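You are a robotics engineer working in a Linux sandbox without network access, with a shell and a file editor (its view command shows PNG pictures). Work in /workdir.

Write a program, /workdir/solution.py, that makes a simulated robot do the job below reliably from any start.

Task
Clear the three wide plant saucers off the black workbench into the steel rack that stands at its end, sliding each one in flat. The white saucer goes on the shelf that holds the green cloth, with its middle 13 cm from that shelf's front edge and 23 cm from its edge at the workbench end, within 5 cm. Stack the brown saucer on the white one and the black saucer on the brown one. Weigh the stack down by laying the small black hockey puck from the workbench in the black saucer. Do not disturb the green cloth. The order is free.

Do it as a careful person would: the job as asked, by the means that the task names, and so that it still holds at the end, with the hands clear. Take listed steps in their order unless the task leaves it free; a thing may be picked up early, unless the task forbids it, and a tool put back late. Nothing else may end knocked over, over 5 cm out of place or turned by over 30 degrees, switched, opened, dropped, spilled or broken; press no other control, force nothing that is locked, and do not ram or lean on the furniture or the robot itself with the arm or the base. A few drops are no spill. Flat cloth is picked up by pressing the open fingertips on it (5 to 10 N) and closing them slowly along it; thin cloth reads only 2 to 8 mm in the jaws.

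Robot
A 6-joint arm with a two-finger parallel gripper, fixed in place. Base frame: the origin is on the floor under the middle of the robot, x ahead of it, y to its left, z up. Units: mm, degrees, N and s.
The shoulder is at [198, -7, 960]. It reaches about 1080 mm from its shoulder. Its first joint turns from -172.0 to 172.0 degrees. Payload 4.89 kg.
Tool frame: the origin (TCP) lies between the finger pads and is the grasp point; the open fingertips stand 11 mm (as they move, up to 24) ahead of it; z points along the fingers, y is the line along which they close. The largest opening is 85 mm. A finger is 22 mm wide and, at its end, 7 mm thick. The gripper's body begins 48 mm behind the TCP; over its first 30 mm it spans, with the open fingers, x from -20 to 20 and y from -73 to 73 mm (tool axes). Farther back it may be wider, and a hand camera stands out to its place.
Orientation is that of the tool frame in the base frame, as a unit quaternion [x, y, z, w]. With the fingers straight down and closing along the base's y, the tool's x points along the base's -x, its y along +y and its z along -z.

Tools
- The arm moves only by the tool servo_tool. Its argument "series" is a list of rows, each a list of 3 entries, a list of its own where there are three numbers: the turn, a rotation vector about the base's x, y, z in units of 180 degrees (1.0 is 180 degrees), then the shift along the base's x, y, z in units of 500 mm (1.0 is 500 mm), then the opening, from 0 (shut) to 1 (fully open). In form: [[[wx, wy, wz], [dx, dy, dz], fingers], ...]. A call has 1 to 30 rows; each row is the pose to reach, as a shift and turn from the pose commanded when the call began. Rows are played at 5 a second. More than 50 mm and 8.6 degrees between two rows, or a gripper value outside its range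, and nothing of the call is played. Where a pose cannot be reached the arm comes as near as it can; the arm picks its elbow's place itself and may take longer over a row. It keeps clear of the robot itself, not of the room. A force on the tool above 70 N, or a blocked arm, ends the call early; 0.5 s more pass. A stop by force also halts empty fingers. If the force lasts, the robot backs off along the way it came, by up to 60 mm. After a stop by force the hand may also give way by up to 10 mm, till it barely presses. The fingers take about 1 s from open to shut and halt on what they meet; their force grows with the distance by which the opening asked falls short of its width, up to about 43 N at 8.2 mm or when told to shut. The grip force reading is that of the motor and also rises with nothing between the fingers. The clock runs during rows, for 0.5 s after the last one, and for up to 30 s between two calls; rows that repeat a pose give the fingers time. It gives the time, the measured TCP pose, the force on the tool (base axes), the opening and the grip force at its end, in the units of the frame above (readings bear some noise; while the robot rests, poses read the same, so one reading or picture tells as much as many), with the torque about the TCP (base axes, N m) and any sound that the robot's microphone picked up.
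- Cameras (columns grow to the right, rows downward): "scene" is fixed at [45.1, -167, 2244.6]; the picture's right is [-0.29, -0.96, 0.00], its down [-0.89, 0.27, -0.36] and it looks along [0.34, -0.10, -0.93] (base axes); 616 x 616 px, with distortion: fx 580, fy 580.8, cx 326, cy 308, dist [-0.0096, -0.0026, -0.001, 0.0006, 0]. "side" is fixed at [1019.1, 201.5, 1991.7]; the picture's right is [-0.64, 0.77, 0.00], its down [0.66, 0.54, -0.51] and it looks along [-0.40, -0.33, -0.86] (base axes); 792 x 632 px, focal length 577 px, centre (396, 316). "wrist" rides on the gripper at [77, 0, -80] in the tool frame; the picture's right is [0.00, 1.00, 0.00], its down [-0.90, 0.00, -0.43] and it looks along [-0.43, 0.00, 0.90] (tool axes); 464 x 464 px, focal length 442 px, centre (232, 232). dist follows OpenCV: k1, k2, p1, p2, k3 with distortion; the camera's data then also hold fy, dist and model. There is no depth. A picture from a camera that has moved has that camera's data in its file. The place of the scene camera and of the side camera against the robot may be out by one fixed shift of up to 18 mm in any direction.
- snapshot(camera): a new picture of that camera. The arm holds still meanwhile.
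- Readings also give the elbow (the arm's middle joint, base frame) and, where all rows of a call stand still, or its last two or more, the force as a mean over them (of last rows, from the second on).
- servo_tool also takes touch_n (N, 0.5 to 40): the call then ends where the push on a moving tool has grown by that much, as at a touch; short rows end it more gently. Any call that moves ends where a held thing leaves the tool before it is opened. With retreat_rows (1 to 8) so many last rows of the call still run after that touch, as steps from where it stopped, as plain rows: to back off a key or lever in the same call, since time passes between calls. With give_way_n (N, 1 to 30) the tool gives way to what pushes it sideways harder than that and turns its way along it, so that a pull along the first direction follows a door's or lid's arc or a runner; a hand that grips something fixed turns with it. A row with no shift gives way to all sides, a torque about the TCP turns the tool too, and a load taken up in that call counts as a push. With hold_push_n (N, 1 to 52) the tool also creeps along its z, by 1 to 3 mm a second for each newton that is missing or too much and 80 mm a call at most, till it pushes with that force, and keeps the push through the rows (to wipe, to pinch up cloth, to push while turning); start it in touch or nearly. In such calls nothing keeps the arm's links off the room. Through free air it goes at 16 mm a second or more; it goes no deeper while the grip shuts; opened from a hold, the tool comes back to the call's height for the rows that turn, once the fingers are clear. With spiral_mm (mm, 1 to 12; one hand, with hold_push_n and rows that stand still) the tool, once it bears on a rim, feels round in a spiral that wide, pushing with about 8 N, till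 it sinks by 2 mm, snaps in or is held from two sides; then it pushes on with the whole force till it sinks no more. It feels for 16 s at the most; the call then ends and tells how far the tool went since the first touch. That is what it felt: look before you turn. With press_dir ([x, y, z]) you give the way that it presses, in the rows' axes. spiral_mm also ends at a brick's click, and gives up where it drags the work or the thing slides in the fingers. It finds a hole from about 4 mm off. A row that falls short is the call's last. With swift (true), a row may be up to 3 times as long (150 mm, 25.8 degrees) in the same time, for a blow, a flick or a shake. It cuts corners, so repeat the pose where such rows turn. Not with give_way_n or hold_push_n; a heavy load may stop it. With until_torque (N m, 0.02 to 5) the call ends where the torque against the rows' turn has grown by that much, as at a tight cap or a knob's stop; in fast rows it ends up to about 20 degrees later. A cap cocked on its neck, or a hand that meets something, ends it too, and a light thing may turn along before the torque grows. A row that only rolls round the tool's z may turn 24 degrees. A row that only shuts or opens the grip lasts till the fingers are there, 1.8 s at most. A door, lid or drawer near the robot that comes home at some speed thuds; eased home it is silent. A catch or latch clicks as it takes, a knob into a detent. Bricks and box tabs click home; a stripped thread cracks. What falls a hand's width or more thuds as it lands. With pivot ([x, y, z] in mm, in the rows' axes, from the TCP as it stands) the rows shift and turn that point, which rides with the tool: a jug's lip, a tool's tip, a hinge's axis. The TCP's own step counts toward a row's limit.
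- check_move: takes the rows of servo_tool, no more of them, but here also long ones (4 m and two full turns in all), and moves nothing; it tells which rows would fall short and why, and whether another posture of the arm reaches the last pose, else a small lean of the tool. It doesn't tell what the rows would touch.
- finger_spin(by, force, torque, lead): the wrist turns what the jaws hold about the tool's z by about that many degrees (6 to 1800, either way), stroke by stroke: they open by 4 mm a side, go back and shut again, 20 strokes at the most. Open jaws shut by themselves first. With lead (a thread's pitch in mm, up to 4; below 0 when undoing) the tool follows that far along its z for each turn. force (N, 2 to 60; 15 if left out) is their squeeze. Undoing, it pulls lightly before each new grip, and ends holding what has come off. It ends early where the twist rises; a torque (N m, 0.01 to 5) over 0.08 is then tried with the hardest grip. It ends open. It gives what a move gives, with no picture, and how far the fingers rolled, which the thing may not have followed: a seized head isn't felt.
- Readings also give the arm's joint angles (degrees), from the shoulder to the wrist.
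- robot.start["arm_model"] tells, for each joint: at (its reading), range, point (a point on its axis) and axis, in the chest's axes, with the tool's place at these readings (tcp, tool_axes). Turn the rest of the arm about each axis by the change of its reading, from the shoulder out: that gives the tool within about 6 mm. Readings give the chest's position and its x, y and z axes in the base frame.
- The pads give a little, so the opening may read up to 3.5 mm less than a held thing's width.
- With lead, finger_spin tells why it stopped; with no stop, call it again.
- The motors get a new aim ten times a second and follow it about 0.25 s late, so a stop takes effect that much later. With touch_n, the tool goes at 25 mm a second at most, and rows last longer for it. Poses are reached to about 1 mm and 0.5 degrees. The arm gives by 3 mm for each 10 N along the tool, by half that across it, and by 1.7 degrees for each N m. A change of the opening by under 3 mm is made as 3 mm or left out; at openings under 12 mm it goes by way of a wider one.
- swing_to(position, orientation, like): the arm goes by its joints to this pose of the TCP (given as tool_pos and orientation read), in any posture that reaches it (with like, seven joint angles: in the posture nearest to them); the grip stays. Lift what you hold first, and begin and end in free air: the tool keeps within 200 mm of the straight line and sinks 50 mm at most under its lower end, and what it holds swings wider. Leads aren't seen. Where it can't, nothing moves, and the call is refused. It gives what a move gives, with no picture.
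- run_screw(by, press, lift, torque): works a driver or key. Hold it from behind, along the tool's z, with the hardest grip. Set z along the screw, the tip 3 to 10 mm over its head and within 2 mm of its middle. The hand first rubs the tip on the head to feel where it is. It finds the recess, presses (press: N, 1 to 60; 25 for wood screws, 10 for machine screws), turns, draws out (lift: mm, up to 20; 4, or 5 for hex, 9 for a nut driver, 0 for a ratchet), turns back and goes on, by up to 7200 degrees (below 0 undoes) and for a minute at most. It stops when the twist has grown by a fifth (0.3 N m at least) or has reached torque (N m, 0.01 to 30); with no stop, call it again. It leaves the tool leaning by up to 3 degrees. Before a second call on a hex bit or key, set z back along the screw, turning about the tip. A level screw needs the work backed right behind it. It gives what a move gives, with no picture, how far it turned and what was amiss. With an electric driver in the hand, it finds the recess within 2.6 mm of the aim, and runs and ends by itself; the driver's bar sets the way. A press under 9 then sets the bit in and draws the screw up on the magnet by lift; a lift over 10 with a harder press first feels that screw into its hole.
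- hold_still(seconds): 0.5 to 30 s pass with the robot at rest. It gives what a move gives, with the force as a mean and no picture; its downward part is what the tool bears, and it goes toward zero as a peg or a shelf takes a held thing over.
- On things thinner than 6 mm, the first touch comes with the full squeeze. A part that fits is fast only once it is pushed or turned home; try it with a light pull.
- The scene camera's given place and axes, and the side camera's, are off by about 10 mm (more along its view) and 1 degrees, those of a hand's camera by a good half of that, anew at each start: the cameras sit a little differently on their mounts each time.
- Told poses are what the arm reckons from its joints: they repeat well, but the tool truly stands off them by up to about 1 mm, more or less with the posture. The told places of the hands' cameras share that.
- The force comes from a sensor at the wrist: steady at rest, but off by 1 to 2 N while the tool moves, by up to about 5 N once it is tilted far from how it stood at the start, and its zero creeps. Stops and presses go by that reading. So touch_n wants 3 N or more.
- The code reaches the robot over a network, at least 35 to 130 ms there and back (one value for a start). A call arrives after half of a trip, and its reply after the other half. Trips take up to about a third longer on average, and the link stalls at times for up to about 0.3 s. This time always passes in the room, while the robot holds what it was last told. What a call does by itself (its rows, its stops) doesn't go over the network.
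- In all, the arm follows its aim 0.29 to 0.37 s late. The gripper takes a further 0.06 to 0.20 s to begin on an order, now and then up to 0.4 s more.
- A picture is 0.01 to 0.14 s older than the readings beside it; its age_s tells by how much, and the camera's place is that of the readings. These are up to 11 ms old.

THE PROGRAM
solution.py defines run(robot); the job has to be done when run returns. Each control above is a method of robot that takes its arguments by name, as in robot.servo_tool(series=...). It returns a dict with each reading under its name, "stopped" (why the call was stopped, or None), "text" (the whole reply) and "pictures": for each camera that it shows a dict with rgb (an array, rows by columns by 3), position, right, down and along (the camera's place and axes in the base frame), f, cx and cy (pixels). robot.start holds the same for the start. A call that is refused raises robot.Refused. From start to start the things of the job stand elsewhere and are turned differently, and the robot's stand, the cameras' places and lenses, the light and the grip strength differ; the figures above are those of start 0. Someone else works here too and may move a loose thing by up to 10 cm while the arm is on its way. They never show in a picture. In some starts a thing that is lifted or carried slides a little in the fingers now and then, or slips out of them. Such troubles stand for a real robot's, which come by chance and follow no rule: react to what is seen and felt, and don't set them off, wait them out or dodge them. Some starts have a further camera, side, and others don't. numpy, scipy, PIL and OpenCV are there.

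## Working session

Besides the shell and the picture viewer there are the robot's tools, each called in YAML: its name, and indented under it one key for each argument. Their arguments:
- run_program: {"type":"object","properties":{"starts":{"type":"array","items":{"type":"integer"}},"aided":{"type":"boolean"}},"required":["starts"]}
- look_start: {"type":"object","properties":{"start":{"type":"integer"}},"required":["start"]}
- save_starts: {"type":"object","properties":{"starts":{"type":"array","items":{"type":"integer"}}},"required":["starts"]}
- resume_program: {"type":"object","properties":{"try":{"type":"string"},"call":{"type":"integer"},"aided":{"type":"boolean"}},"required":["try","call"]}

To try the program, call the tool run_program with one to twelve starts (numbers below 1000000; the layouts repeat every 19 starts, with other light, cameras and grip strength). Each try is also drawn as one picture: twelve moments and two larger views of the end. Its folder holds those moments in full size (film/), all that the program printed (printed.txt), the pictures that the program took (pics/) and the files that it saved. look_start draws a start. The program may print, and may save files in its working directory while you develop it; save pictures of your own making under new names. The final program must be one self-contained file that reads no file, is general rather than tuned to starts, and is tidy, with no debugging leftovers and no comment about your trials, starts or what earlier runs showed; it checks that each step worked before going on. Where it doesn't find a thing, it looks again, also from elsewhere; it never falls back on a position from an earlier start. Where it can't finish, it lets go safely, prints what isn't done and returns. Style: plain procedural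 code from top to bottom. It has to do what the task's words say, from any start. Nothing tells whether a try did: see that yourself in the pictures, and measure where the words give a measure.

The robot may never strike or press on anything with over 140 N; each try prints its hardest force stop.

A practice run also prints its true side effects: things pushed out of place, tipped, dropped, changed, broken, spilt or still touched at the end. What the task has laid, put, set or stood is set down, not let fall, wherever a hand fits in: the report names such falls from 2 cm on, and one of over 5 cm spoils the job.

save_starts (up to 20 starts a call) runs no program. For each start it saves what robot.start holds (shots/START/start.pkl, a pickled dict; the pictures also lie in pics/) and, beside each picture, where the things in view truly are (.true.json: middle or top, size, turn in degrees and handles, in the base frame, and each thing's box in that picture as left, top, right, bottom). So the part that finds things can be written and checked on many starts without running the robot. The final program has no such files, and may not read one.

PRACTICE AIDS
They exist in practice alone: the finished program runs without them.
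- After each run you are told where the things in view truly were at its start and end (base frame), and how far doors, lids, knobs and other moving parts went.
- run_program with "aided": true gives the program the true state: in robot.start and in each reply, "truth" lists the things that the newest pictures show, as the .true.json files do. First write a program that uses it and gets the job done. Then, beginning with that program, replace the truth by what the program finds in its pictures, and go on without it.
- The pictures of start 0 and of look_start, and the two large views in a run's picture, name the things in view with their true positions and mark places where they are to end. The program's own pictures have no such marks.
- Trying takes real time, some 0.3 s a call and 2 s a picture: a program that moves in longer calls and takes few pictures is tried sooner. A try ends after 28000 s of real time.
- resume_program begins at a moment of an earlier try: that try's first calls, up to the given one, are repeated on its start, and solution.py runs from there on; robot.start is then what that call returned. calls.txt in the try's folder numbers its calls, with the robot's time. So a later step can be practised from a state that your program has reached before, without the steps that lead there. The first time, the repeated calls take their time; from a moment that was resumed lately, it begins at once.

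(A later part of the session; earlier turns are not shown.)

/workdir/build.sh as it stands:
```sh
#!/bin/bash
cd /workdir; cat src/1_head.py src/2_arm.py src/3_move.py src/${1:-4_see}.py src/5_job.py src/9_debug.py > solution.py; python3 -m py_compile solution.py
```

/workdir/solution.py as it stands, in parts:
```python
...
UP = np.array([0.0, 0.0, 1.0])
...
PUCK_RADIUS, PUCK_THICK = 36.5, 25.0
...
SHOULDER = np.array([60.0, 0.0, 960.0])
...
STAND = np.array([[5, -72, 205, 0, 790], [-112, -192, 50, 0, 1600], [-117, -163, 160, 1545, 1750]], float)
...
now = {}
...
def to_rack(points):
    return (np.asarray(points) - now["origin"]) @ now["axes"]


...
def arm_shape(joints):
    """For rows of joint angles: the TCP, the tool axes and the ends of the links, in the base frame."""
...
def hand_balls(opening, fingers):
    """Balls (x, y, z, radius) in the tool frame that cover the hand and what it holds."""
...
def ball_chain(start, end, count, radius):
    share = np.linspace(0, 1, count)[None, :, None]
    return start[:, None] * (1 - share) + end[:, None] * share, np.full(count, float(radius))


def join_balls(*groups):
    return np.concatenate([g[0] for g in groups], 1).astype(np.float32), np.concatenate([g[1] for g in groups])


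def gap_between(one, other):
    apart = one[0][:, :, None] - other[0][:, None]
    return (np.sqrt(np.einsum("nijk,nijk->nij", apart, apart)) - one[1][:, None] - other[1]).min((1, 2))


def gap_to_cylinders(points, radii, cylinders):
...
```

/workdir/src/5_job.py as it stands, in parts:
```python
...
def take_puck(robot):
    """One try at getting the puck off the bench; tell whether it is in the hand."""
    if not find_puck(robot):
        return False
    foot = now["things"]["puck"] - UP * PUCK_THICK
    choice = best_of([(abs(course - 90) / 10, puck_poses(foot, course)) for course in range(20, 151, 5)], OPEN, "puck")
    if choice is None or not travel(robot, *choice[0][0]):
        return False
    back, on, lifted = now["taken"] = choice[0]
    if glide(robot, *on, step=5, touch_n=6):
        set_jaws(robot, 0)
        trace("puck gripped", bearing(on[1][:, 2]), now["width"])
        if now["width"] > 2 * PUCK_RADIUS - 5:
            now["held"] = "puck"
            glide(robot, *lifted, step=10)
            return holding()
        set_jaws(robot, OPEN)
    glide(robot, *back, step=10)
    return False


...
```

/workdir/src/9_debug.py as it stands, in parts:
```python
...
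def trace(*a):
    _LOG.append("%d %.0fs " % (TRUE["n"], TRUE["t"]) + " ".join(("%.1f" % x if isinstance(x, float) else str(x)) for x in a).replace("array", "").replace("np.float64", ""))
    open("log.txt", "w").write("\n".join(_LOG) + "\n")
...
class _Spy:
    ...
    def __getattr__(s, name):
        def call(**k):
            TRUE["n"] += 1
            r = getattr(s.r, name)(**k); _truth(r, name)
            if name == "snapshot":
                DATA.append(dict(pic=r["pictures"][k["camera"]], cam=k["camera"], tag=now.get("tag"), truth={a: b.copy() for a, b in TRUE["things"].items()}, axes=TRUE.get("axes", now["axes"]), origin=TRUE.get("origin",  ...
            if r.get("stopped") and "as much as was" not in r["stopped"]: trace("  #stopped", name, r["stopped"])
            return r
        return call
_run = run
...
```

run_program:
  starts: [38,39,40,41]
  aided: true

```text
start 38: the program ran to its end; ended at 425 s after 166 calls; force stops 0; side effects: none; picture: runs/018_start38/film.png
truly, at the start (base frame, mm): plant saucer middle [417.0, -361.0, 891.0], turned 45.0 degrees; car care rack third shelf top [226.0, -877.0, 980.0], turned -135.0 degrees; plant saucer middle [619.0, -159.0, 891.0], turned 45.0 degrees; plant saucer middle [806.0, 57.0, 891.0], turned 45.0 degrees; hockey puck middle [719.0, -438.0, 893.0], turned -155.0 degrees; glass cloth middle [120.0, -965.0, 983.0], its own corners [[117.0, -1100.0, 983.0], [252.0, -973.0, 984.0], [125.0, -837.0, 983.0], [-10.0, -964.0, 983.0]], 100% lying open; glove dryer switch middle [469.0, -505.0, 916.0], turned to -0.0 degrees (shut 0.0, open 50.0); cable ends drawer middle [766.0, -536.0, 1240.0], slid to 0.0 (shut 0.0, open 105.0); tube patches drawer middle [822.0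, -480.0, 1240.0], slid to 0.0 (shut 0.0, open 105.0); spoke nuts drawer middle [766.0, -536.0, 1294.0], slid to 0.0 (shut 0.0, open 105.0); reflectors drawer middle [710.0, -592.0, 1240.0], slid to 0.0 (shut 0.0, open 105.0); staples drawer middle [822.0, -480.0, 1294.0], slid to 0.0 (shut 0.0, open 105.0); chain links drawer middle [710.0, -592.0, 1294.0], slid to 0.0 (shut 0.0, open 105.0); rack bolts drawer middle [877.0, -424.0, 1240.0], slid to 0.0 (shut 0.0, open 105.0); coin cells drawer middle [766.0, -536.0, 1348.0], slid to 0.0 (shut 0.0, open 105.0); glove dryer middle [585.0, -542.0, 917.0], turned -135.0 degrees
truly, at the end (base frame, mm): plant saucer middle [244.0, -745.0, 991.0], turned 28.0 degrees; car care rack third shelf top [226.0, -877.0, 980.0], turned -135.0 degrees; plant saucer middle [246.0, -747.0, 1013.0], turned 5.0 degrees; plant saucer middle [243.0, -747.0, 1035.0], turned 2.0 degrees; hockey puck middle [729.0, -439.0, 893.0], turned -154.0 degrees; glass cloth middle [120.0, -965.0, 983.0], its own corners [[117.0, -1100.0, 983.0], [252.0, -973.0, 984.0], [125.0, -837.0, 983.0], [-10.0, -964.0, 983.0]], 100% lying open; glove dryer middle [585.0, -542.0, 917.0], turned -135.0 degrees; glove dryer cord middle [736.0, -597.0, 910.0]; glove dryer plug middle [779.0, -610.0, 1020.0], turned -135.0 degrees; inflator hose middle [950.0, -222.0, 886.0]; tube patches drawer middle [822.0, -480.0, 1240.0], slid to 0.0 (shut 0.0, open 105.0); inflator switch middle [988.0, -203.0, 989.0], turned to -0.0 degrees (shut 0.0, open 50.0); cable ends drawer middle [766.0, -536.0, 1240.0], slid to 0.0 (shut 0.0, open 105.0); rack bolts drawer middle [877.0, -424.0, 1240.0], slid to 0.0 (shut 0.0, open 105.0); reflectors drawer middle [710.0, -592.0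, 1240.0], slid to 0.0 (shut 0.0, open 105.0); axle nuts drawer middle [933.0, -368.0, 1240.0], slid to 0.0 (shut 0.0, open 105.0)
truly, parts that move: glove dryer switch turns from 0 (shut) to 50 (open) degrees: -0 at the start, -0 to -0 on the way, -0 at the end; cable ends drawer slides from 0 (shut) to 105 (open) mm: 0 at the start, 0 to 0 on the way, 0 at the end; tube patches drawer slides from 0 (shut) to 105 (open) mm: 0 at the start, 0 to 0 on the way, 0 at the end; spoke nuts drawer slides from 0 (shut) to 105 (open) mm: 0 at the start, 0 to 0 on the way, 0 at the end; reflectors drawer slides from 0 (shut) to 105 (open) mm: 0 at the start, 0 to 0 on the way, 0 at the end; staples drawer slides from 0 (shut) to 105 (open) mm: 0 at the start, 0 to 0 on the way, 0 at the end; chain links drawer slides from 0 (shut) to 105 (open) mm: 0 at the start, 0 to 0 on the way, 0 at the end; rack bolts drawer slides from 0 (shut) to 105 (open) mm: 0 at the start, 0 to 0 on the way, 0 at the end
Not in place: the puck.

start 39: the program ran to its end; ended at 433 s after 167 calls; force stops 0; side effects: none; picture: runs/018_start39/film.png
truly, at the start (base frame, mm): plant saucer middle [431.0, 417.0, 891.0], turned 135.0 degrees; car care rack third shelf top [948.0, 226.0, 980.0], turned -45.0 degrees; plant saucer middle [230.0, 619.0, 891.0], turned 135.0 degrees; plant saucer middle [14.0, 806.0, 891.0], turned 135.0 degrees; hockey puck middle [490.0, 769.0, 893.0], turned -16.0 degrees; glass cloth middle [1036.0, 120.0, 983.0], its own corners [[1171.0, 117.0, 983.0], [1044.0, 252.0, 984.0], [908.0, 125.0, 983.0], [1034.0, -10.0, 983.0]], 100% lying open
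truly, at the end (base frame, mm): plant saucer middle [815.0, 251.0, 991.0], turned 140.0 degrees; car care rack third shelf top [948.0, 226.0, 980.0], turned -45.0 degrees; plant saucer middle [814.0, 252.0, 1013.0], turned 120.0 degrees; plant saucer middle [809.0, 259.0, 1035.0], turned 119.0 degrees; hockey puck middle [495.0, 770.0, 893.0], turned -16.0 degrees; glass cloth middle [1036.0, 120.0, 983.0], its own corners [[1171.0, 117.0, 983.0], [1044.0, 252.0, 984.0], [908.0, 125.0, 983.0], [1034.0, -10.0, 983.0]], 100% lying open; glove dryer middle [613.0, 585.0, 917.0], turned -45.0 degrees; glove dryer cord middle [668.0, 736.0, 910.0]; inflator hose middle [293.0, 950.0, 886.0]; glove dryer switch middle [575.0, 469.0, 916.0], turned to -0.0 degrees (shut 0.0, open 50.0); inflator switch middle [274.0, 988.0, 989.0], turned to -0.0 degrees (shut 0.0, open 50.0); tube patches drawer middle [551.0, 822.0, 1240.0], slid to 0.0 (shut 0.0, open 105.0); rack bolts drawer middle [495.0, 877.0, 1240.0], slid to 0.0 (shut 0.0, open 105.0); cable ends drawer middle [607.0, 766.0, 1240.0], slid to 0.0 (shut 0.0, open 105.0); tire inflator middle [245.0, 1023.0, 930.0], turned -45.0 degrees; axle nuts drawer middle [439.0, 933.0, 1240.0], slid to 0.0 (shut 0.0, open 105.0)
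truly, parts that move: glove dryer switch turns from 0 (shut) to 50 (open) degrees: -0 at the start, -0 to -0 on the way, -0 at the end; inflator switch turns from 0 (shut) to 50 (open) degrees: -0 at the start, -0 to -0 on the way, -0 at the end; battery charger switch turns from 0 (shut) to 50 (open) degrees: -0 at the start, -0 to -0 on the way, -0 at the end; reflectors drawer slides from 0 (shut) to 105 (open) mm: 0 at the start, 0 to 0 on the way, 0 at the end; cable ends drawer slides from 0 (shut) to 105 (open) mm: 0 at the start, 0 to 0 on the way, 0 at the end; chain links drawer slides from 0 (shut) to 105 (open) mm: 0 at the start, 0 to 0 on the way, 0 at the end; spoke nuts drawer slides from 0 (shut) to 105 (open) mm: 0 at the start, 0 to 0 on the way, 0 at the end; toggles drawer slides from 0 (shut) to 105 (open) mm: 0 at the start, 0 to 0 on the way, 0 at the end
Not in place: the puck.

start 40: the program ran to its end; ended at 342 s after 130 calls; force stops 0; side effects: none; picture: runs/018_start40/film.png
truly, at the start (base frame, mm): plant saucer middle [417.0, -431.0, 891.0], turned 45.0 degrees; car care rack third shelf top [226.0, -948.0, 980.0], turned -135.0 degrees; plant saucer middle [619.0, -230.0, 891.0], turned 45.0 degrees; plant saucer middle [806.0, -14.0, 891.0], turned 45.0 degrees; hockey puck middle [700.0, -495.0, 893.0], turned -5.0 degrees; glass cloth middle [120.0, -1036.0, 983.0], its own corners [[117.0, -1171.0, 983.0], [252.0, -1044.0, 984.0], [125.0, -908.0, 983.0], [-10.0, -1034.0, 983.0]], 100% lying open; glove dryer switch middle [469.0, -575.0, 916.0], turned to -0.0 degrees (shut 0.0, open 50.0); cable ends drawer middle [766.0, -607.0, 1240.0], slid to 0.0 (shut 0.0, open 105.0); reflectors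 drawer middle [710.0, -662.0, 1240.0], slid to 0.0 (shut 0.0, open 105.0); spoke nuts drawer middle [766.0, -607.0, 1294.0], slid to 0.0 (shut 0.0, open 105.0); tube patches drawer middle [822.0, -551.0, 1240.0], slid to 0.0 (shut 0.0, open 105.0); chain links drawer middle [710.0, -662.0, 1294.0], slid to 0.0 (shut 0.0, open 105.0); staples drawer middle [822.0, -551.0, 1294.0], slid to 0.0 (shut 0.0, open 105.0); glove dryer middle [585.0, -613.0, 917.0], turned -135.0 degrees; coin cells drawer middle [766.0, -607.0, 1348.0], slid to 0.0 (shut 0.0, open 105.0); toggles drawer middle [710.0, -662.0, 1348.0], slid to 0.0 (shut 0.0, open 105.0)
truly, at the end (base frame, mm): plant saucer middle [251.0, -815.0, 991.0], turned 39.0 degrees; car care rack third shelf top [226.0, -948.0, 980.0], turned -135.0 degrees; plant saucer middle [248.0, -810.0, 1013.0], turned 8.0 degrees; plant saucer middle [806.0, -14.0, 891.0], turned 45.0 degrees; hockey puck middle [700.0, -495.0, 893.0], turned -5.0 degrees; glass cloth middle [120.0, -1036.0, 983.0], its own corners [[117.0, -1171.0, 983.0], [252.0, -1044.0, 984.0], [125.0, -908.0, 983.0], [-10.0, -1034.0, 983.0]], 100% lying open; black charger clamp middle [957.0, 61.0, 891.0], turned 45.0 degrees; black charger lead middle [941.0, 145.0, 827.0]; red charger clamp middle [1028.0, 132.0, 891.0], turned 45.0 degrees; red charger lead middle [1009.0, 215.0, 827.0]; air chuck middle [998.0, -107.0, 895.0], turned 44.0 degrees
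truly, parts that move: glove dryer switch turns from 0 (shut) to 50 (open) degrees: -0 at the start, -0 to -0 on the way, -0 at the end; cable ends drawer slides from 0 (shut) to 105 (open) mm: 0 at the start, 0 to 0 on the way, 0 at the end; reflectors drawer slides from 0 (shut) to 105 (open) mm: 0 at the start, 0 to 0 on the way, 0 at the end; spoke nuts drawer slides from 0 (shut) to 105 (open) mm: 0 at the start, 0 to 0 on the way, 0 at the end; tube patches drawer slides from 0 (shut) to 105 (open) mm: 0 at the start, 0 to 0 on the way, 0 at the end; chain links drawer slides from 0 (shut) to 105 (open) mm: 0 at the start, 0 to 0 on the way, 0 at the end; staples drawer slides from 0 (shut) to 105 (open) mm: 0 at the start, 0 to 0 on the way, 0 at the end; coin cells drawer slides from 0 (shut) to 105 (open) mm: 0 at the start, 0 to 0 on the way, 0 at the end
Not in place: the black saucer, the puck.

start 41: the program ran to its end; ended at 395 s after 154 calls; force stops 0; side effects: none; picture: runs/018_start41/film.png
truly, at the start (base frame, mm): plant saucer middle [600.0, -10.0, 891.0], turned 90.0 degrees; car care rack third shelf top [830.0, -510.0, 980.0], turned -90.0 degrees; plant saucer middle [600.0, 275.0, 891.0], turned 90.0 degrees; plant saucer middle [580.0, 560.0, 891.0], turned 90.0 degrees; hockey puck middle [907.0, 178.0, 893.0], turned -14.0 degrees; glass cloth middle [818.0, -647.0, 983.0], its own corners [[911.0, -745.0, 983.0], [916.0, -560.0, 984.0], [730.0, -553.0, 983.0], [725.0, -738.0, 983.0]], 100% lying open
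truly, at the end (base frame, mm): plant saucer middle [754.0, -398.0, 991.0], turned 104.0 degrees; car care rack third shelf top [830.0, -510.0, 980.0], turned -90.0 degrees; plant saucer middle [754.0, -396.0, 1013.0], turned 75.0 degrees; plant saucer middle [748.0, -389.0, 1035.0], turned 72.0 degrees; hockey puck middle [750.0, -389.0, 1059.0], turned -24.0 degrees; glass cloth middle [818.0, -647.0, 983.0], its own corners [[911.0, -745.0, 983.0], [916.0, -560.0, 984.0], [730.0, -553.0, 983.0], [725.0, -738.0, 983.0]], 100% lying open; car towel middle [819.0, -368.0, 1371.0], its own corners [[986.0, -466.0, 1363.0], [988.0, -460.0, 1369.0], [989.0, -451.0, 1376.0], [971.0, -464.0, 1380.0]], 26% lying open; car sponge middle [740.0, -590.0, 1376.0]; car sponge middle [840.0, -590.0, 1376.0]
truly, parts that move: dash bulbs drawer slides from 0 (shut) to 105 (open) mm: 0 at the start, 0 to 0 on the way, 0 at the end; sleeving drawer slides from 0 (shut) to 105 (open) mm: 0 at the start, 0 to 0 on the way, 0 at the end; fresh cells drawer slides from 0 (shut) to 105 (open) mm: 0 at the start, 0 to 0 on the way, 0 at the end; brake springs drawer slides from 0 (shut) to 105 (open) mm: 0 at the start, 0 to 0 on the way, 0 at the end; relays drawer slides from 0 (shut) to 105 (open) mm: 0 at the start, 0 to 0 on the way, 0 at the end; trailer pins drawer slides from 0 (shut) to 105 (open) mm: 0 at the start, 0 to 0 on the way, 0 at the end; spent cells drawer slides from 0 (shut) to 105 (open) mm: 0 at the start, 0 to 0 on the way, 0 at the end; axle nuts drawer slides from 0 (shut) to 105 (open) mm: 0 at the start, 0 to 0 on the way, 0 at the end
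The saucers are stacked in the rack, with the puck on top.
```

```bash
cd /workdir; cut -c1-190 runs/018_start41/log.txt; for s in 38 39; do echo == $s; tail -22 runs/018_start$s/log.txt | cut -c1-170; done; echo == 40;  grep -E "workplace|black" runs/018_start40/log.txt | cut -c1-250 | head
```

```text
6 17s shelf [10.  -2.   1.5] 151.51198 [15.2]
8 19s shelf [0.  0.  0.1] 135.3753 [18.2]
15 36s   saw white [-160.4  -19.6  902. ] [540.2   3.5   4.9] [ 81.2  82.  146.2] err [-1.   1.5  0. ]
15 36s   saw brown [-445.2  -19.8  902. ] [359.   38.4  31.9] [ 66.5  65.  145. ] err [-0.8  1.4  0. ]
15 36s   saw brown [-445.2  -19.4  902. ] [367.6  42.4  36.7] [ 96.7 115.  145. ] err [-0.9  1.8  0. ]
15 36s   saw black [-730.6  -38.5  902. ] [354.2  20.4  22.2] [ 93.3  93.  144.7] err [-1.2  2.8  0. ]
15 36s   saw brown [-445.6  -19.5  902. ] [371.8  40.7  34.9] [ 72.8  91.  144.9] err [-1.3  1.7  0. ]
15 36s workplace [-1.  -0.6 -2.9 -0.2  0.1  0.8] {'white': ([-160.4,  -19.6,  902. ]), 'brown': ([-445.6,  -19.5,  902. ]), 'black': ([-730.6,  -38.5,  902. ])} [38.8 20.6] [ 0.6 -0.9  0.7 -
17 42s   saw white [-160.   -19.1  902. ] [545.2   3.4   4.9] [ 91.2 112.  145.9] err [-0.7  2.   0. ]
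17 42s pinch white [-160.   -19.1  902. ] (([-160. ,  -58.9,  902. ]), (63.0), (63.0))
17 42s drag white [-160.   -19.1  902. ] [-160.   -60.9  902. ] True
20 50s drag touch [0.  0.4 0.4]
22 54s   #moved white servo_tool [-160.  -20.  902.] -> [-160.  -60.  902.] tilt 0 hand [-162.   -88.6  925.5]
26 62s   saw white [-160.2  -60.6  902. ] [542.1   3.4   4.8] [ 77.6 101.  145.6] err [-0.9  2.5  0. ]
26 62s pinch white [-160.2  -60.6  902. ] (([-160.2,  -60.6,  902. ]), (63.0), (63.0))
32 82s pinched [-0.1 -0.1 -0.2] 21.9
33 84s lifted 21.9 7.8
33 84s landing white 42.0 (([ 218. ,   85.1, 1002. ]), (75.0))
40 104s lowered white [ 0.5 -0.1 -0.2] 21.9
46 117s   saw white [ 219.1   85.  1002. ] [538.5   4.2   5.9] [ 98.  116.  146.3] err [-0.5  1.9  0. ]
46 117s push white [ 219.1   85.  1002. ] [ 230.  130. 1002.] [ 0.2  0.9 -0.3]
50 131s   #moved white servo_tool [ 219.   84. 1002.] -> [ 227.  131. 1002.] tilt 0 hand [ 193.3  -29.9 1005.5]
55 141s   saw white [ 227.4  132.6 1002. ] [535.4   4.6   6.2] [ 92.7 106.  146.6] err [-0.1  2.5  0. ]
58 148s   saw brown [-444.9  -19.2  902. ] [390.6  37.6  32.7] [ 98.4 119.  145. ] err [-0.6  1.9  0. ]
58 148s pinch brown [-444.9  -19.2  902. ] (([-444.9,  -44. ,  902. ]), (90.0), (90.0))
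58 148s drag brown [-444.9  -19.2  902. ] [-444.9  -46.   902. ] True
61 155s drag touch [0.  0.6 0.5]
63 159s   #moved brown servo_tool [-445.  -20.  902.] -> [-445.  -47.  902.] tilt 0 hand [-447.5  -74.9  925.5]
67 166s   saw brown [-444.6  -46.6  902. ] [385.1  36.6  31.5] [ 99.1 119.  144.9] err [-0.2  2.5  0. ]
67 166s pinch brown [-444.6  -46.6  902. ] (([-444.6,  -46.6,  902. ]), (90.0), (90.0))
73 185s pinched [-0.5  0.2 -0.1] 21.9
74 187s lifted 21.9 11.3
74 187s landing brown 42.0 (([ 214.5,   84.3, 1024. ]), (75.0))
81 207s lowered brown [ 0.3  0.4 -0.1] 21.9
87 220s   saw brown [ 213.5   81.5 1024. ] [339.3  45.4  48.6] [ 99.8  79.  144.3] err [-1.1 -0.5  0. ]
87 220s push brown [ 213.5   81.5 1024. ] [ 227.4  132.6 1024. ] [ 0.2  0.9 -0.3]
91 234s   #moved white servo_tool [ 227.  131. 1002.] -> [ 228.  134. 1002.] tilt 0 hand [ 183.   -25.4 1027.3]
91 234s   #moved brown servo_tool [ 214.   83. 1024.] -> [ 225.  133. 1024.] tilt 0 hand [ 183.   -25.4 1027.3]
96 244s   saw brown [ 224.7  133.5 1024. ] [335.3  44.8  49.2] [100.   79.  143.9] err [-0.9  1.4  0. ]
99 252s   saw black [-730.   -39.3  902. ] [353.4  20.8  21.3] [ 92.5 106.  145. ] err [-0.6  2.   0. ]
99 252s pinch black [-730.   -39.3  902. ] (([-730. ,  -45.6,  902. ]), (96.00000000000001), (96.00000000000001))
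99 252s drag black [-730.   -39.3  902. ] [-730.   -47.6  902. ] True
102 261s drag touch [-0.3  0.2  0.4]
104 264s   #moved black servo_tool [-730.  -40.  902.] -> [-730.  -48.  902.] tilt 0 hand [-730.3  -76.2  925.3]
108 271s   saw black [-729.3  -47.6  902. ] [348.2  20.6  21.2] [ 92.6 109.  144.7] err [0.  2.7 0. ]
108 271s pinch black [-729.3  -47.6  902. ] (([-729.3,  -47.6,  902. ]), (96.00000000000001), (96.00000000000001))
113 290s pinched [ 0.4 -0.6 -0. ] 21.9
114 292s lifted 21.9 -18.3
114 292s landing black 42.0 (([ 211.8,   85.2, 1046. ]), (75.0))
119 311s lowered black [ 0.1  0.4 -0.2] 21.9
125 324s   saw black [ 210.8   87.1 1046. ] [331.9  24.7  28.8] [ 98.4  69.  143.6] err [-0.8  3.   0. ]
125 324s push black [ 210.8   87.1 1046. ] [ 224.7  133.5 1046. ] [ 0.3  0.9 -0.3]
129 338s   #moved black servo_tool [ 211.   85. 1046.] -> [ 221.  133. 1046.] tilt 0 hand [ 179.3  -25.2 1049.3]
130 340s   #moved black servo_tool [ 221.  133. 1046.] -> [ 219.  128. 1046.] tilt 0 hand [ 173.4  -43.4 1048.3]
134 348s   saw black [ 219.6  129.2 1046. ] [311.9  28.5  28.5] [100.   75.  143.3] err [0.1 2.1 0. ]
137 354s   puck? [-348.2  287.8  905. ] [272.2  12.4   8.5] 374.81735 [ 84.9 101.   38. ] err [-0.7  2.  -0.5]
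140 364s puck gripped 85.0 68.1
148 386s lowered puck [ 0.  -0.4  0.3] 68.1
152 393s   saw black [ 219.1  128.5 1046. ] [319.6  26.9  28. ] [100.   78.  143.2] err [-0.5  1.4  0. ]
154 395s   puck? [ 219.5  130.5 1071. ] [277.5  14.2   8.5] 322.38013 [ 77.  103.   36.9] err [-0.1  1.4 -0.5]
154 395s RESULT []
154 395s END {'white': [228, 134, 1002], 'brown': [226, 134, 1024], 'black': [219, 128, 1046], 'puck': [219, 130, 1072]} cpu 22.5
== 38
105 264s pinch black [-731.9  -42.3  902. ] (([-731.9,  -42.3,  902. ]), (93.0), (106.75))
110 282s pinched [-0.5 -0.1  0.8] 22.1
111 284s lifted 22.1 2.6
111 284s landing black 42.0 (([ 219. ,   78.2, 1046. ]), (51.0))
117 304s lowered black [-0.4  0.3  0.9] 22.1
123 317s   saw black [ 218.9   78.6 1046. ] [332.7  10.5  14.4] [ 96.4  74.  144.9] err [-0.  2.  0.]
123 317s push black [ 218.9   78.6 1046. ] [ 233.1  131.1 1046. ] [ 0.7  0.7 -0.3]
127 331s   #moved black servo_tool [ 219.1   77.8 1046. ] -> [ 236.1  130.1 1046. ] tilt 0 hand [ 187.3  -28.9 1049.1]
132 341s   saw black [ 235.8  131.6 1046. ] [318.8  10.7  16. ] [100.   80.  144.2] err [0.1 2.6 0. ]
135 346s   puck? [-322.4  246.4  905. ] [297.   -0.5  -2.9] 393.52292 [78.7 98.  37.8] err [-2.6  1.3 -0.5]
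138 356s   #moved puck servo_tool [-319.   248.2  905.5] -> [-321.9  249.6  905.5] tilt 0 hand [-321.8  249.8  900.2]
138 356s puck gripped 70.0 66.8
142 364s   puck? [-323.8  249.   905. ] [281.5  -1.2  -2.1] 388.7567 [79.  88.  38.5] err [-1.2  2.5 -0.5]
145 374s puck gripped 70.0 66.8
149 381s   puck? [-324.5  250.8  905. ] [280.1  -1.6  -2.3] 387.00992 [84.  92.  38.8] err [-1.1  2.2 -0.5]
152 391s puck gripped 70.0 66.8
156 398s   puck? [-325.7  252.5  905. ] [288.7  -0.9  -2.2] 396.9099 [79.3 88.  38.6] err [-1.   2.4 -0.5]
161 411s   puck? [-325.8  253.   905. ] [278.8  -2.   -1.9] 387.61935 [83.7 99.  38.9] err [-1.1  3.  -0.5]
164 420s   #moved puck servo_tool [-324.   253.1  905.5] -> [-325.4  256.   905.5] tilt 0 hand [-324.8  256.2  900.4]
164 420s puck gripped 70.0 66.3
166 425s RESULT ['the puck']
166 425s END {'white': [234, 129, 1002], 'brown': [234, 132, 1024], 'black': [236, 130, 1046], 'puck': [-325, 256, 906]} cpu 24.4
== 39
103 263s   saw black [-729.9  -47.6  902. ] [345.4  18.1  27.6] [ 90.5 107.  144.9] err [0.8 1.2 0. ]
103 263s pinch black [-729.9  -47.6  902. ] (([-729.9,  -47.6,  902. ]), (96.00000000000001), (96.00000000000001))
108 282s pinched [-0.2  0.2 -0.2] 22.0
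109 284s lifted 22.0 -0.1
109 284s landing black 42.0 (([ 213.4,   86.8, 1046. ]), (75.0))
116 306s lowered black [ 0.5  0.4 -0.4] 22.0
122 319s   saw black [ 214.4   87.6 1046. ] [309.4  23.4  34.6] [ 98.   67.  143.7] err [1.5 1.8 0. ]
122 319s push black [ 214.4   87.6 1046. ] [ 226.4  135.1 1046. ] [ 0.2  0.9 -0.3]
126 333s   #moved black servo_tool [ 214.1   84.1 1046. ] -> [ 219.1  134.3 1046. ] tilt 0 hand [ 188.6  -27.5 1048.5]
131 343s   saw black [ 219.   137.5 1046. ] [301.7  23.   34. ] [100.   69.  143.1] err [2.  0.8 0. ]
134 349s   puck? [-367.6  270.7  905. ] [254.2   8.8  12.9] 368.1735 [ 80.5 101.   38. ] err [ 1.9  0.4 -0.5]
137 359s puck gripped 90.0 67.5
141 367s   puck? [-366.4  273.6  905. ] [251.2   7.3  10.9] 349.27875 [86.3 92.  39.2] err [ 1.8  1.9 -0.5]
144 376s puck gripped 90.0 67.5
148 384s   puck? [-366.5  273.6  905. ] [252.9   8.7  13.3] 365.19003 [ 92.8 103.   38.3] err [ 1.7  0.5 -0.5]
151 394s puck gripped 90.0 67.1
155 401s   puck? [-365.9  274.3  905. ] [258.4   8.9  10.4] 359.6271 [86.6 94.  38.6] err [ 1.5  0.5 -0.5]
158 411s puck gripped 90.0 67.5
162 418s   puck? [-365.6  275.1  905. ] [256.1   5.8  13.3] 365.01212 [ 93.8 101.   38.4] err [ 1.1  0.6 -0.5]
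165 428s puck gripped 90.0 67.1
167 433s RESULT ['the puck']
167 433s END {'white': [228, 134, 1002], 'brown': [227, 134, 1024], 'black': [218, 135, 1046], 'puck': [-365, 274, 906]} cpu 20.8
== 40
13 32s   saw black [-731.8  -40.8  902. ] [340.    2.4   0.6] [ 78.6  84.  144.5] err [0.1 0.8 0. ]
13 32s workplace [-0.   1.8  2.5  0.4  0.3 -0. ] {'white': ([-160.8,  -20.2,  902. ]), 'brown': ([-446.5,  -20.8,  902. ]), 'black': ([-731.8,  -40.8,  902. ])} [21.8  2.6] [-1.8  1.2 -1.1 -0.6]
94 244s   saw black [-730.8  -41.3  902. ] [334.6   2.8  -0.3] [ 84.4 102.  144.9] err [1.2 0.3 0. ]
94 244s pinch black [-730.8  -41.3  902. ] (([-730.8,  -41.3,  902. ]), (90.0), (90.0))
102 266s   saw black [-731.  -41.  902.] [341.    2.7  -0.1] [ 85.2 103.  144.9] err [0.9 0.6 0. ]
102 266s pinch black [-731.  -41.  902.] (([-731.,  -41.,  902.]), (90.0), (90.0))
110 288s   saw black [-730.8  -41.5  902. ] [333.5   3.1  -0.7] [ 85.3 105.  144.8] err [1.2 0.2 0. ]
110 288s pinch black [-730.8  -41.5  902. ] (([-730.8,  -41.5,  902. ]), (90.0), (90.0))
118 309s   saw black [-730.9  -41.4  902. ] [338.7   3.    0.3] [ 86.5 106.  144.7] err [1.  0.3 0. ]
118 309s pinch black [-730.9  -41.4  902. ] (([-730.9,  -41.4,  902. ]), (90.0), (90.0))
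```

```bash
cd /workdir && tail -12 runs/018_start40/log.txt | cut -c1-200; sed -n '95,101p' runs/018_start40/calls.txt | cut -c1-420; ls runs/018_start40/pics | tail -5
```

```text
94 244s   saw black [-730.8  -41.3  902. ] [334.6   2.8  -0.3] [ 84.4 102.  144.9] err [1.2 0.3 0. ]
94 244s pinch black [-730.8  -41.3  902. ] (([-730.8,  -41.3,  902. ]), (90.0), (90.0))
102 266s   saw black [-731.  -41.  902.] [341.    2.7  -0.1] [ 85.2 103.  144.9] err [0.9 0.6 0. ]
102 266s pinch black [-731.  -41.  902.] (([-731.,  -41.,  902.]), (90.0), (90.0))
110 288s   saw black [-730.8  -41.5  902. ] [333.5   3.1  -0.7] [ 85.3 105.  144.8] err [1.2 0.2 0. ]
110 288s pinch black [-730.8  -41.5  902. ] (([-730.8,  -41.5,  902. ]), (90.0), (90.0))
118 309s   saw black [-730.9  -41.4  902. ] [338.7   3.    0.3] [ 86.5 106.  144.7] err [1.  0.3 0. ]
118 309s pinch black [-730.9  -41.4  902. ] (([-730.9,  -41.4,  902. ]), (90.0), (90.0))
126 331s   saw black [-731.   -41.2  902. ] [330.    2.8   0.4] [ 86.2 106.  144.8] err [1.  0.5 0. ]
126 331s pinch black [-731.   -41.2  902. ] (([-731. ,  -41.2,  902. ]), (90.0), (90.0))
130 342s RESULT ['the black saucer', 'the puck']
130 342s END {'white': [228, 134, 1002], 'brown': [227, 128, 1024], 'black': [-731, -40, 902], 'puck': [-315, 225, 906]} cpu 28.0
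95 250.5 s servo_tool
96 253.7 s servo_tool
97 255.2 s servo_tool
98 256.1 s servo_tool
99 259.1 s servo_tool
100 263.4 s servo_tool
101 266.1 s servo_tool
142_wrist.png
151_wrist.json
151_wrist.png
160_wrist.json
160_wrist.png
```

```bash
cd /workdir && python3 - <<'EOF'
p='/workdir/src/9_debug.py'; s=open(p).read()
s=s.replace('''if r.get("stopped") and "as much as was" not in r["stopped"]: trace("  #stopped", name, r["stopped"])''',
'''if r.get("stopped") and "as much as was" not in r["stopped"]: trace("  #stopped", name, r["stopped"])
            elif r.get("stopped") and k.get("touch_n", 0) > 5: trace("  #touch", k["touch_n"], to_rack(r["tool_pos"]), np.array(r["contact_force"]) @ now["axes"], np.array(r["joint angles"]))
            if "fell short" in r.get("text", "") or "not reach" in r.get("text", ""): trace("  #short", r["text"][:300])''')
open(p,'w').write(s)
p='/workdir/src/5_job.py'; s=open(p).read()
s=s.replace('now["width"] > 2 * PUCK_RADIUS - 5','now["width"] > 63')
open(p,'w').write(s)
EOF
./build.sh; cat > x_res.py <<'EOF'
import numpy as np
def run(robot):
    print(robot.start["text"])
EOF
cat runs/018_start40/printed.txt | head -5; python3 - <<'EOF'
import json
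print(open('/workdir/runs/018_start40/pics/142_wrist.json').read()[:600])
EOF
cp solution.py sol_keep.py; cp x_res.py solution.py
```

```text
Not in place: the black saucer, the puck.
{"position": [685.2, 58.2, 1283.5], "right": [-0.4842, -0.875, 0.0007], "down": [-0.8342, 0.4614, -0.3021], "along": [0.264, -0.1469, -0.9532], "f": 442.1, "cx": 232.0, "cy": 232.0, "age_s": 0.031}
```

resume_program:
  try: "018_start40"
  call: 97

```text
start 40: the program ran to its end; ended at 255 s after 0 calls; force stops 0; side effects: none; picture: runs/019_start40/film.png
truly, at the start (base frame, mm): plant saucer middle [417.0, -431.0, 891.0], turned 45.0 degrees; car care rack third shelf top [226.0, -948.0, 980.0], turned -135.0 degrees; plant saucer middle [619.0, -230.0, 891.0], turned 45.0 degrees; plant saucer middle [806.0, -14.0, 891.0], turned 45.0 degrees; hockey puck middle [700.0, -495.0, 893.0], turned -5.0 degrees; glass cloth middle [120.0, -1036.0, 983.0], its own corners [[117.0, -1171.0, 983.0], [252.0, -1044.0, 984.0], [125.0, -908.0, 983.0], [-10.0, -1034.0, 983.0]], 100% lying open; glove dryer switch middle [469.0, -575.0, 916.0], turned to -0.0 degrees (shut 0.0, open 50.0); cable ends drawer middle [766.0, -607.0, 1240.0], slid to 0.0 (shut 0.0, open 105.0); reflectors drawer middle [710.0, -662.0, 1240.0], slid to 0.0 (shut 0.0, open 105.0); spoke nuts drawer middle [766.0, -607.0, 1294.0], slid to 0.0 (shut 0.0, open 105.0); tube patches drawer middle [822.0, -551.0, 1240.0], slid to 0.0 (shut 0.0, open 105.0); chain links drawer middle [710.0, -662.0, 1294.0], slid to 0.0 (shut 0.0, open 105.0); staples drawer middle [822.0, -551.0, 1294.0], slid to 0.0 (shut 0.0, open 105.0); glove dryer middle [585.0, -613.0, 917.0], turned -135.0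 degrees; coin cells drawer middle [766.0, -607.0, 1348.0], slid to 0.0 (shut 0.0, open 105.0); toggles drawer middle [710.0, -662.0, 1348.0], slid to 0.0 (shut 0.0, open 105.0)
truly, at the end (base frame, mm): plant saucer middle [251.0, -815.0, 991.0], turned 39.0 degrees; car care rack third shelf top [226.0, -948.0, 980.0], turned -135.0 degrees; plant saucer middle [248.0, -810.0, 1013.0], turned 8.0 degrees; plant saucer middle [806.0, -14.0, 891.0], turned 45.0 degrees; hockey puck middle [700.0, -495.0, 893.0], turned -5.0 degrees; glass cloth middle [120.0, -1036.0, 983.0], its own corners [[117.0, -1171.0, 983.0], [252.0, -1044.0, 984.0], [125.0, -908.0, 983.0], [-10.0, -1034.0, 983.0]], 100% lying open; black charger clamp middle [957.0, 61.0, 891.0], turned 45.0 degrees; black charger lead middle [941.0, 145.0, 827.0]; red charger clamp middle [1028.0, 132.0, 891.0], turned 45.0 degrees; red charger lead middle [1009.0, 215.0, 827.0]; air chuck middle [998.0, -107.0, 895.0], turned 44.0 degrees
truly, parts that move: glove dryer switch turns from 0 (shut) to 50 (open) degrees: -0 at the start, -0 to -0 on the way, -0 at the end; cable ends drawer slides from 0 (shut) to 105 (open) mm: 0 at the start, 0 to 0 on the way, 0 at the end; reflectors drawer slides from 0 (shut) to 105 (open) mm: 0 at the start, 0 to 0 on the way, 0 at the end; spoke nuts drawer slides from 0 (shut) to 105 (open) mm: 0 at the start, 0 to 0 on the way, 0 at the end; tube patches drawer slides from 0 (shut) to 105 (open) mm: 0 at the start, 0 to 0 on the way, 0 at the end; chain links drawer slides from 0 (shut) to 105 (open) mm: 0 at the start, 0 to 0 on the way, 0 at the end; staples drawer slides from 0 (shut) to 105 (open) mm: 0 at the start, 0 to 0 on the way, 0 at the end; coin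 cells drawer slides from 0 (shut) to 105 (open) mm: 0 at the start, 0 to 0 on the way, 0 at the end
time_s: 255.2
tool_pos: [687.5, 118.7, 952.4]
orientation: [-0.275, 0.649, -0.648, 0.287]
contact_force: [-0.1, 4.6, -2.4]
moment: [-0.2, -0.25, -0.52]
width: 36.0
grip_force: 0.1
joint angles: [17.6, 32.4, 0.0, 100.6, 43.7, -150.7, 90.4]
elbow: [275.1, 75.9, 1319.1]
out of reach, approached as far as the arm can: row 1 (row 1: the arm would meet the robot's body; short by 8.0 mm and 0.0 degrees)
joints allow a turn about the tool's z of: [80.0, -260.0]
chest position: [-0.0, 0.2, 960.1]
chest axes: [[1.0, 0.0, 0.0], [0.0, 1.0, 0.0], [0.0, 0.0, 1.0]]
```

```bash
cd /workdir && cp sol_keep.py solution.py && cat > t24.py <<'EOF'
import sys
for f in ('1_head','2_arm','3_move'): exec(open(f'src/{f}.py').read())
np.set_printoptions(precision=1,suppress=True,linewidth=200)
def parts(j,opening,fingers=True):
    tcp, axes, ends = arm_shape(j)
    shoulder, elbow_out, elbow_in, wrist1, wrist2, wrist3 = ends
    balls = hand_balls(opening, fingers)
    hand = tcp[:, None] + balls[:, :3] @ axes.transpose(0, 2, 1), balls[:, 3]
    centre = np.broadcast_to(SHOULDER, tcp.shape)
    trunk = join_balls(ball_chain(centre - 140 * UP, centre + 15 * UP, 4, 62), ball_chain(centre, shoulder, 3, 62))
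    upper = join_balls(ball_chain(shoulder, elbow_out, 8, 54), ball_chain(elbow_out, elbow_in, 3, 61))
    fore = ball_chain(elbow_in, wrist1, 9, 45)
    wrist = join_balls(ball_chain(wrist1 - 0.1 * (wrist2 - wrist1), wrist2, 4, 44), ball_chain(wrist2, wrist3, 3, 44))
    print('tcp',tcp[0],'ends',np.array(ends)[:,0].round().tolist())
    print('wrist-trunk',gap_between(wrist,trunk),'wrist-upper',gap_between(wrist,upper),'hand-trunk',gap_between(hand,trunk),'hand-upper',gap_between(hand,upper),'hand-fore',gap_between((hand[0][:, 5:], hand[1][5:]), fore),'all hand-fore',gap_between(hand, fore))
    print('stand',gap_to_cylinders(*join_balls(upper,fore,wrist,hand),STAND))
now.update(held=None)
if __name__=='__main__':
    parts(np.array([17.6,32.4,100.6,43.7,-150.7,90.4]),85)
EOF
python3 t24.py; grep -rhE "robot's body|would meet" runs/*/log.txt runs/*/printed.txt 2>/dev/null | head -10 | cut -c1-250; ls *.py *.pkl
```

```text
tcp [687.7 118.3 953. ] ends [[18.0, 132.0, 960.0], [235.0, 200.0, 1319.0], [275.0, 76.0, 1319.0], [548.0, 162.0, 1051.0], [510.0, 283.0, 1051.0], [511.0, 284.0, 952.0]]
wrist-trunk [409.7] wrist-upper [287.] hand-trunk [403.4] hand-upper [337.3] hand-fore [37.8] all hand-fore [29.9]
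stand [116.]
4 11s a5 85 [  20   -5  155   60 -112   90] would fall short: row 22, 23, 24, 25, 26, 27, 28, 29, 30 (row 22: the arm would meet the robot's body; short by 3.0 mm and 1.0 degrees; no clear posture reaches the last pose from here; it does with the too
5 11s a5 85 [  20   -5  150   55 -112   90] would fall short: row 22, 23, 24, 25, 26, 27, 28, 29, 30 (row 22: the arm would meet the robot's body; short by 4.0 mm and 1.0 degrees; no clear posture reaches the last pose from here; it does with the too
6 11s a5 85 [  20   -5  140   45 -112   90] would fall short: row 22, 23, 24, 25, 26, 27, 28, 29, 30 (row 22: the arm would meet the robot's body; short by 6.0 mm and 2.0 degrees; no clear posture reaches the last pose from here; it does with the too
7 11s a5 85 [  20   28  110   48 -112   90] would fall short: row 22, 23, 24, 25, 26, 27, 28, 29, 30 (row 22: the arm would meet the robot's body; short by 5.0 mm and 1.0 degrees; no clear posture reaches the last pose from here; it does with the too
8 11s a5 85 [  20  -20  110    0 -112   90] would fall short: row 22, 23, 24, 25, 26, 27, 28, 29, 30 (row 22: the arm would meet the robot's body; short by 5.0 mm and 1.0 degrees; another posture of the arm reaches the last pose)
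10 11s a5 85 [  20   -5  155   60 -112  -90] would fall short: row 23, 24, 25, 26, 27, 28, 29, 30 (row 23: the arm would meet the robot's body; short by 10.0 mm and 2.0 degrees; no clear posture reaches the last pose from here; it does with the tool 
14 14s a5 30 [  20   -5  155   60 -112   90] would fall short: row 26, 27, 28, 29, 30 (row 26: the arm would meet the robot's body; short by 8.0 mm and 2.0 degrees; no clear posture reaches the last pose from here; it does with the tool turned by [9.
15 14s a5 30 [  20   -5  150   55 -112   90] would fall short: row 26, 27, 28, 29, 30 (row 26: the arm would meet the robot's body; short by 9.0 mm and 2.0 degrees; no clear posture reaches the last pose from here; it does with the tool turned by [9.
16 14s a5 30 [  20   -5  140   45 -112   90] would fall short: row 26, 27, 28, 29, 30 (row 26: the arm would meet the robot's body; short by 11.0 mm and 3.0 degrees; no clear posture reaches the last pose from here; it does with the tool turned by [-
17 14s elbow [  20   -5  149   54 -128   90] would fall short: row 19, 20, 21, 22, 23, 24, 25, 26, 27, 28, 29, 30 (row 19: the arm would meet the robot's body; short by 3.0 mm and 0.0 degrees; no clear posture reaches the last pose from here; it does
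dd.py
dev.py
kin.py
mont.py
mounts.pkl
mounts_true.pkl
mv.py
sol_keep.py
solution.py
t1.py
t10.py
t11.py
t12.py
t13.py
t14.py
t15.py
t16.py
t17.py
t18.py
t19.py
t2.py
t20.py
t21.py
t22.py
t23.py
t24.py
t3.py
t4.py
t5.py
t6.py
t7.py
t8.py
t9.py
tab.py
tp.py
x_res.py
```

```bash
cd /workdir && cat src/x_exp.py; f=$(grep -lE "would meet" runs/*/log.txt runs/*/printed.txt | head -3); echo $f; grep -hE "a5" $f | cut -c1-75
```

```text
import re
def rows_for(steps):
    tcp, axes, _ = arm_shape(steps)
    turns = (Rotation.from_matrix(axes) * now["turn"].inv()).as_rotvec(degrees=True)
    return [[(t / 180).tolist(), (s / 500).tolist(), now["opening"] / OPEN] for t, s in zip(turns, tcp - now["tcp"])]
def run(robot):
    global KEEP_OUT, STAND
    now.update(held=None, opening=OPEN, things={}, doubt=0)
    note(robot.start)
    now["axes"], now["origin"] = TRUE["axes"], TRUE["origin"]
    now["things"] = true_things()
    out = []
    home = np.array([-45, -20, 115, -10, -90, 45.])
    trace(follow(robot, find_route(now["joints"], home, 0)), now["joints"])
    KEEP_OUT = KEEP_OUT[:0]; STAND = STAND[:1]; now["things"] = {}
    rng = np.random.default_rng(1)
    while len(out) < 200:
        a = np.array([-45, rng.uniform(-60, 20), rng.uniform(70, 155), 0, rng.uniform(-150, -35), rng.uniform(0, 90)])
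        a[3] = a[1] + a[2] - 90 + rng.uniform(-70, 10)
        b = a.copy(); b[0] = -165 if rng.random() < 0.7 else 75
        steps = np.vstack([np.linspace(home, a, 4)[1:], np.linspace(a, b, 28)[1:]])
        if clearance(steps).min() < 25 or not regular(steps).all(): continue
        t = robot.check_move(series=rows_for(steps))["text"]
        m = re.search(r"\(row (\d+): ([^;]*); short by ([\d.]+) mm and ([\d.]+)", t)
        out.append((steps, int(m[1]) - 1 if m else None, m and m[2], m and float(m[4])))
    import pickle; pickle.dump(out, open("probe.pkl", "wb"))
runs/010_start27/log.txt runs/005_start8/printed.txt runs/014_start30/printed.txt
4 11s a5 85 [  20   -5  155   60 -112   90] would fall short: row 22, 23, 2
5 11s a5 85 [  20   -5  150   55 -112   90] would fall short: row 22, 23, 2
6 11s a5 85 [  20   -5  140   45 -112   90] would fall short: row 22, 23, 2
7 11s a5 85 [  20   28  110   48 -112   90] would fall short: row 22, 23, 2
8 11s a5 85 [  20  -20  110    0 -112   90] would fall short: row 22, 23, 2
9 11s a5 85 [  20   -5  155   60 -112    0] every row is in reach
10 11s a5 85 [  20   -5  155   60 -112  -90] would fall short: row 23, 24, 
11 11s a5 85 [  20   -5  140   15 -112   45] every row is in reach
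12 11s a5 85 [  20   -5  140  -15 -112    0] every row is in reach
14 14s a5 30 [  20   -5  155   60 -112   90] would fall short: row 26, 27, 
15 14s a5 30 [  20   -5  150   55 -112   90] would fall short: row 26, 27, 
16 14s a5 30 [  20   -5  140   45 -112   90] would fall short: row 26, 27, 
```

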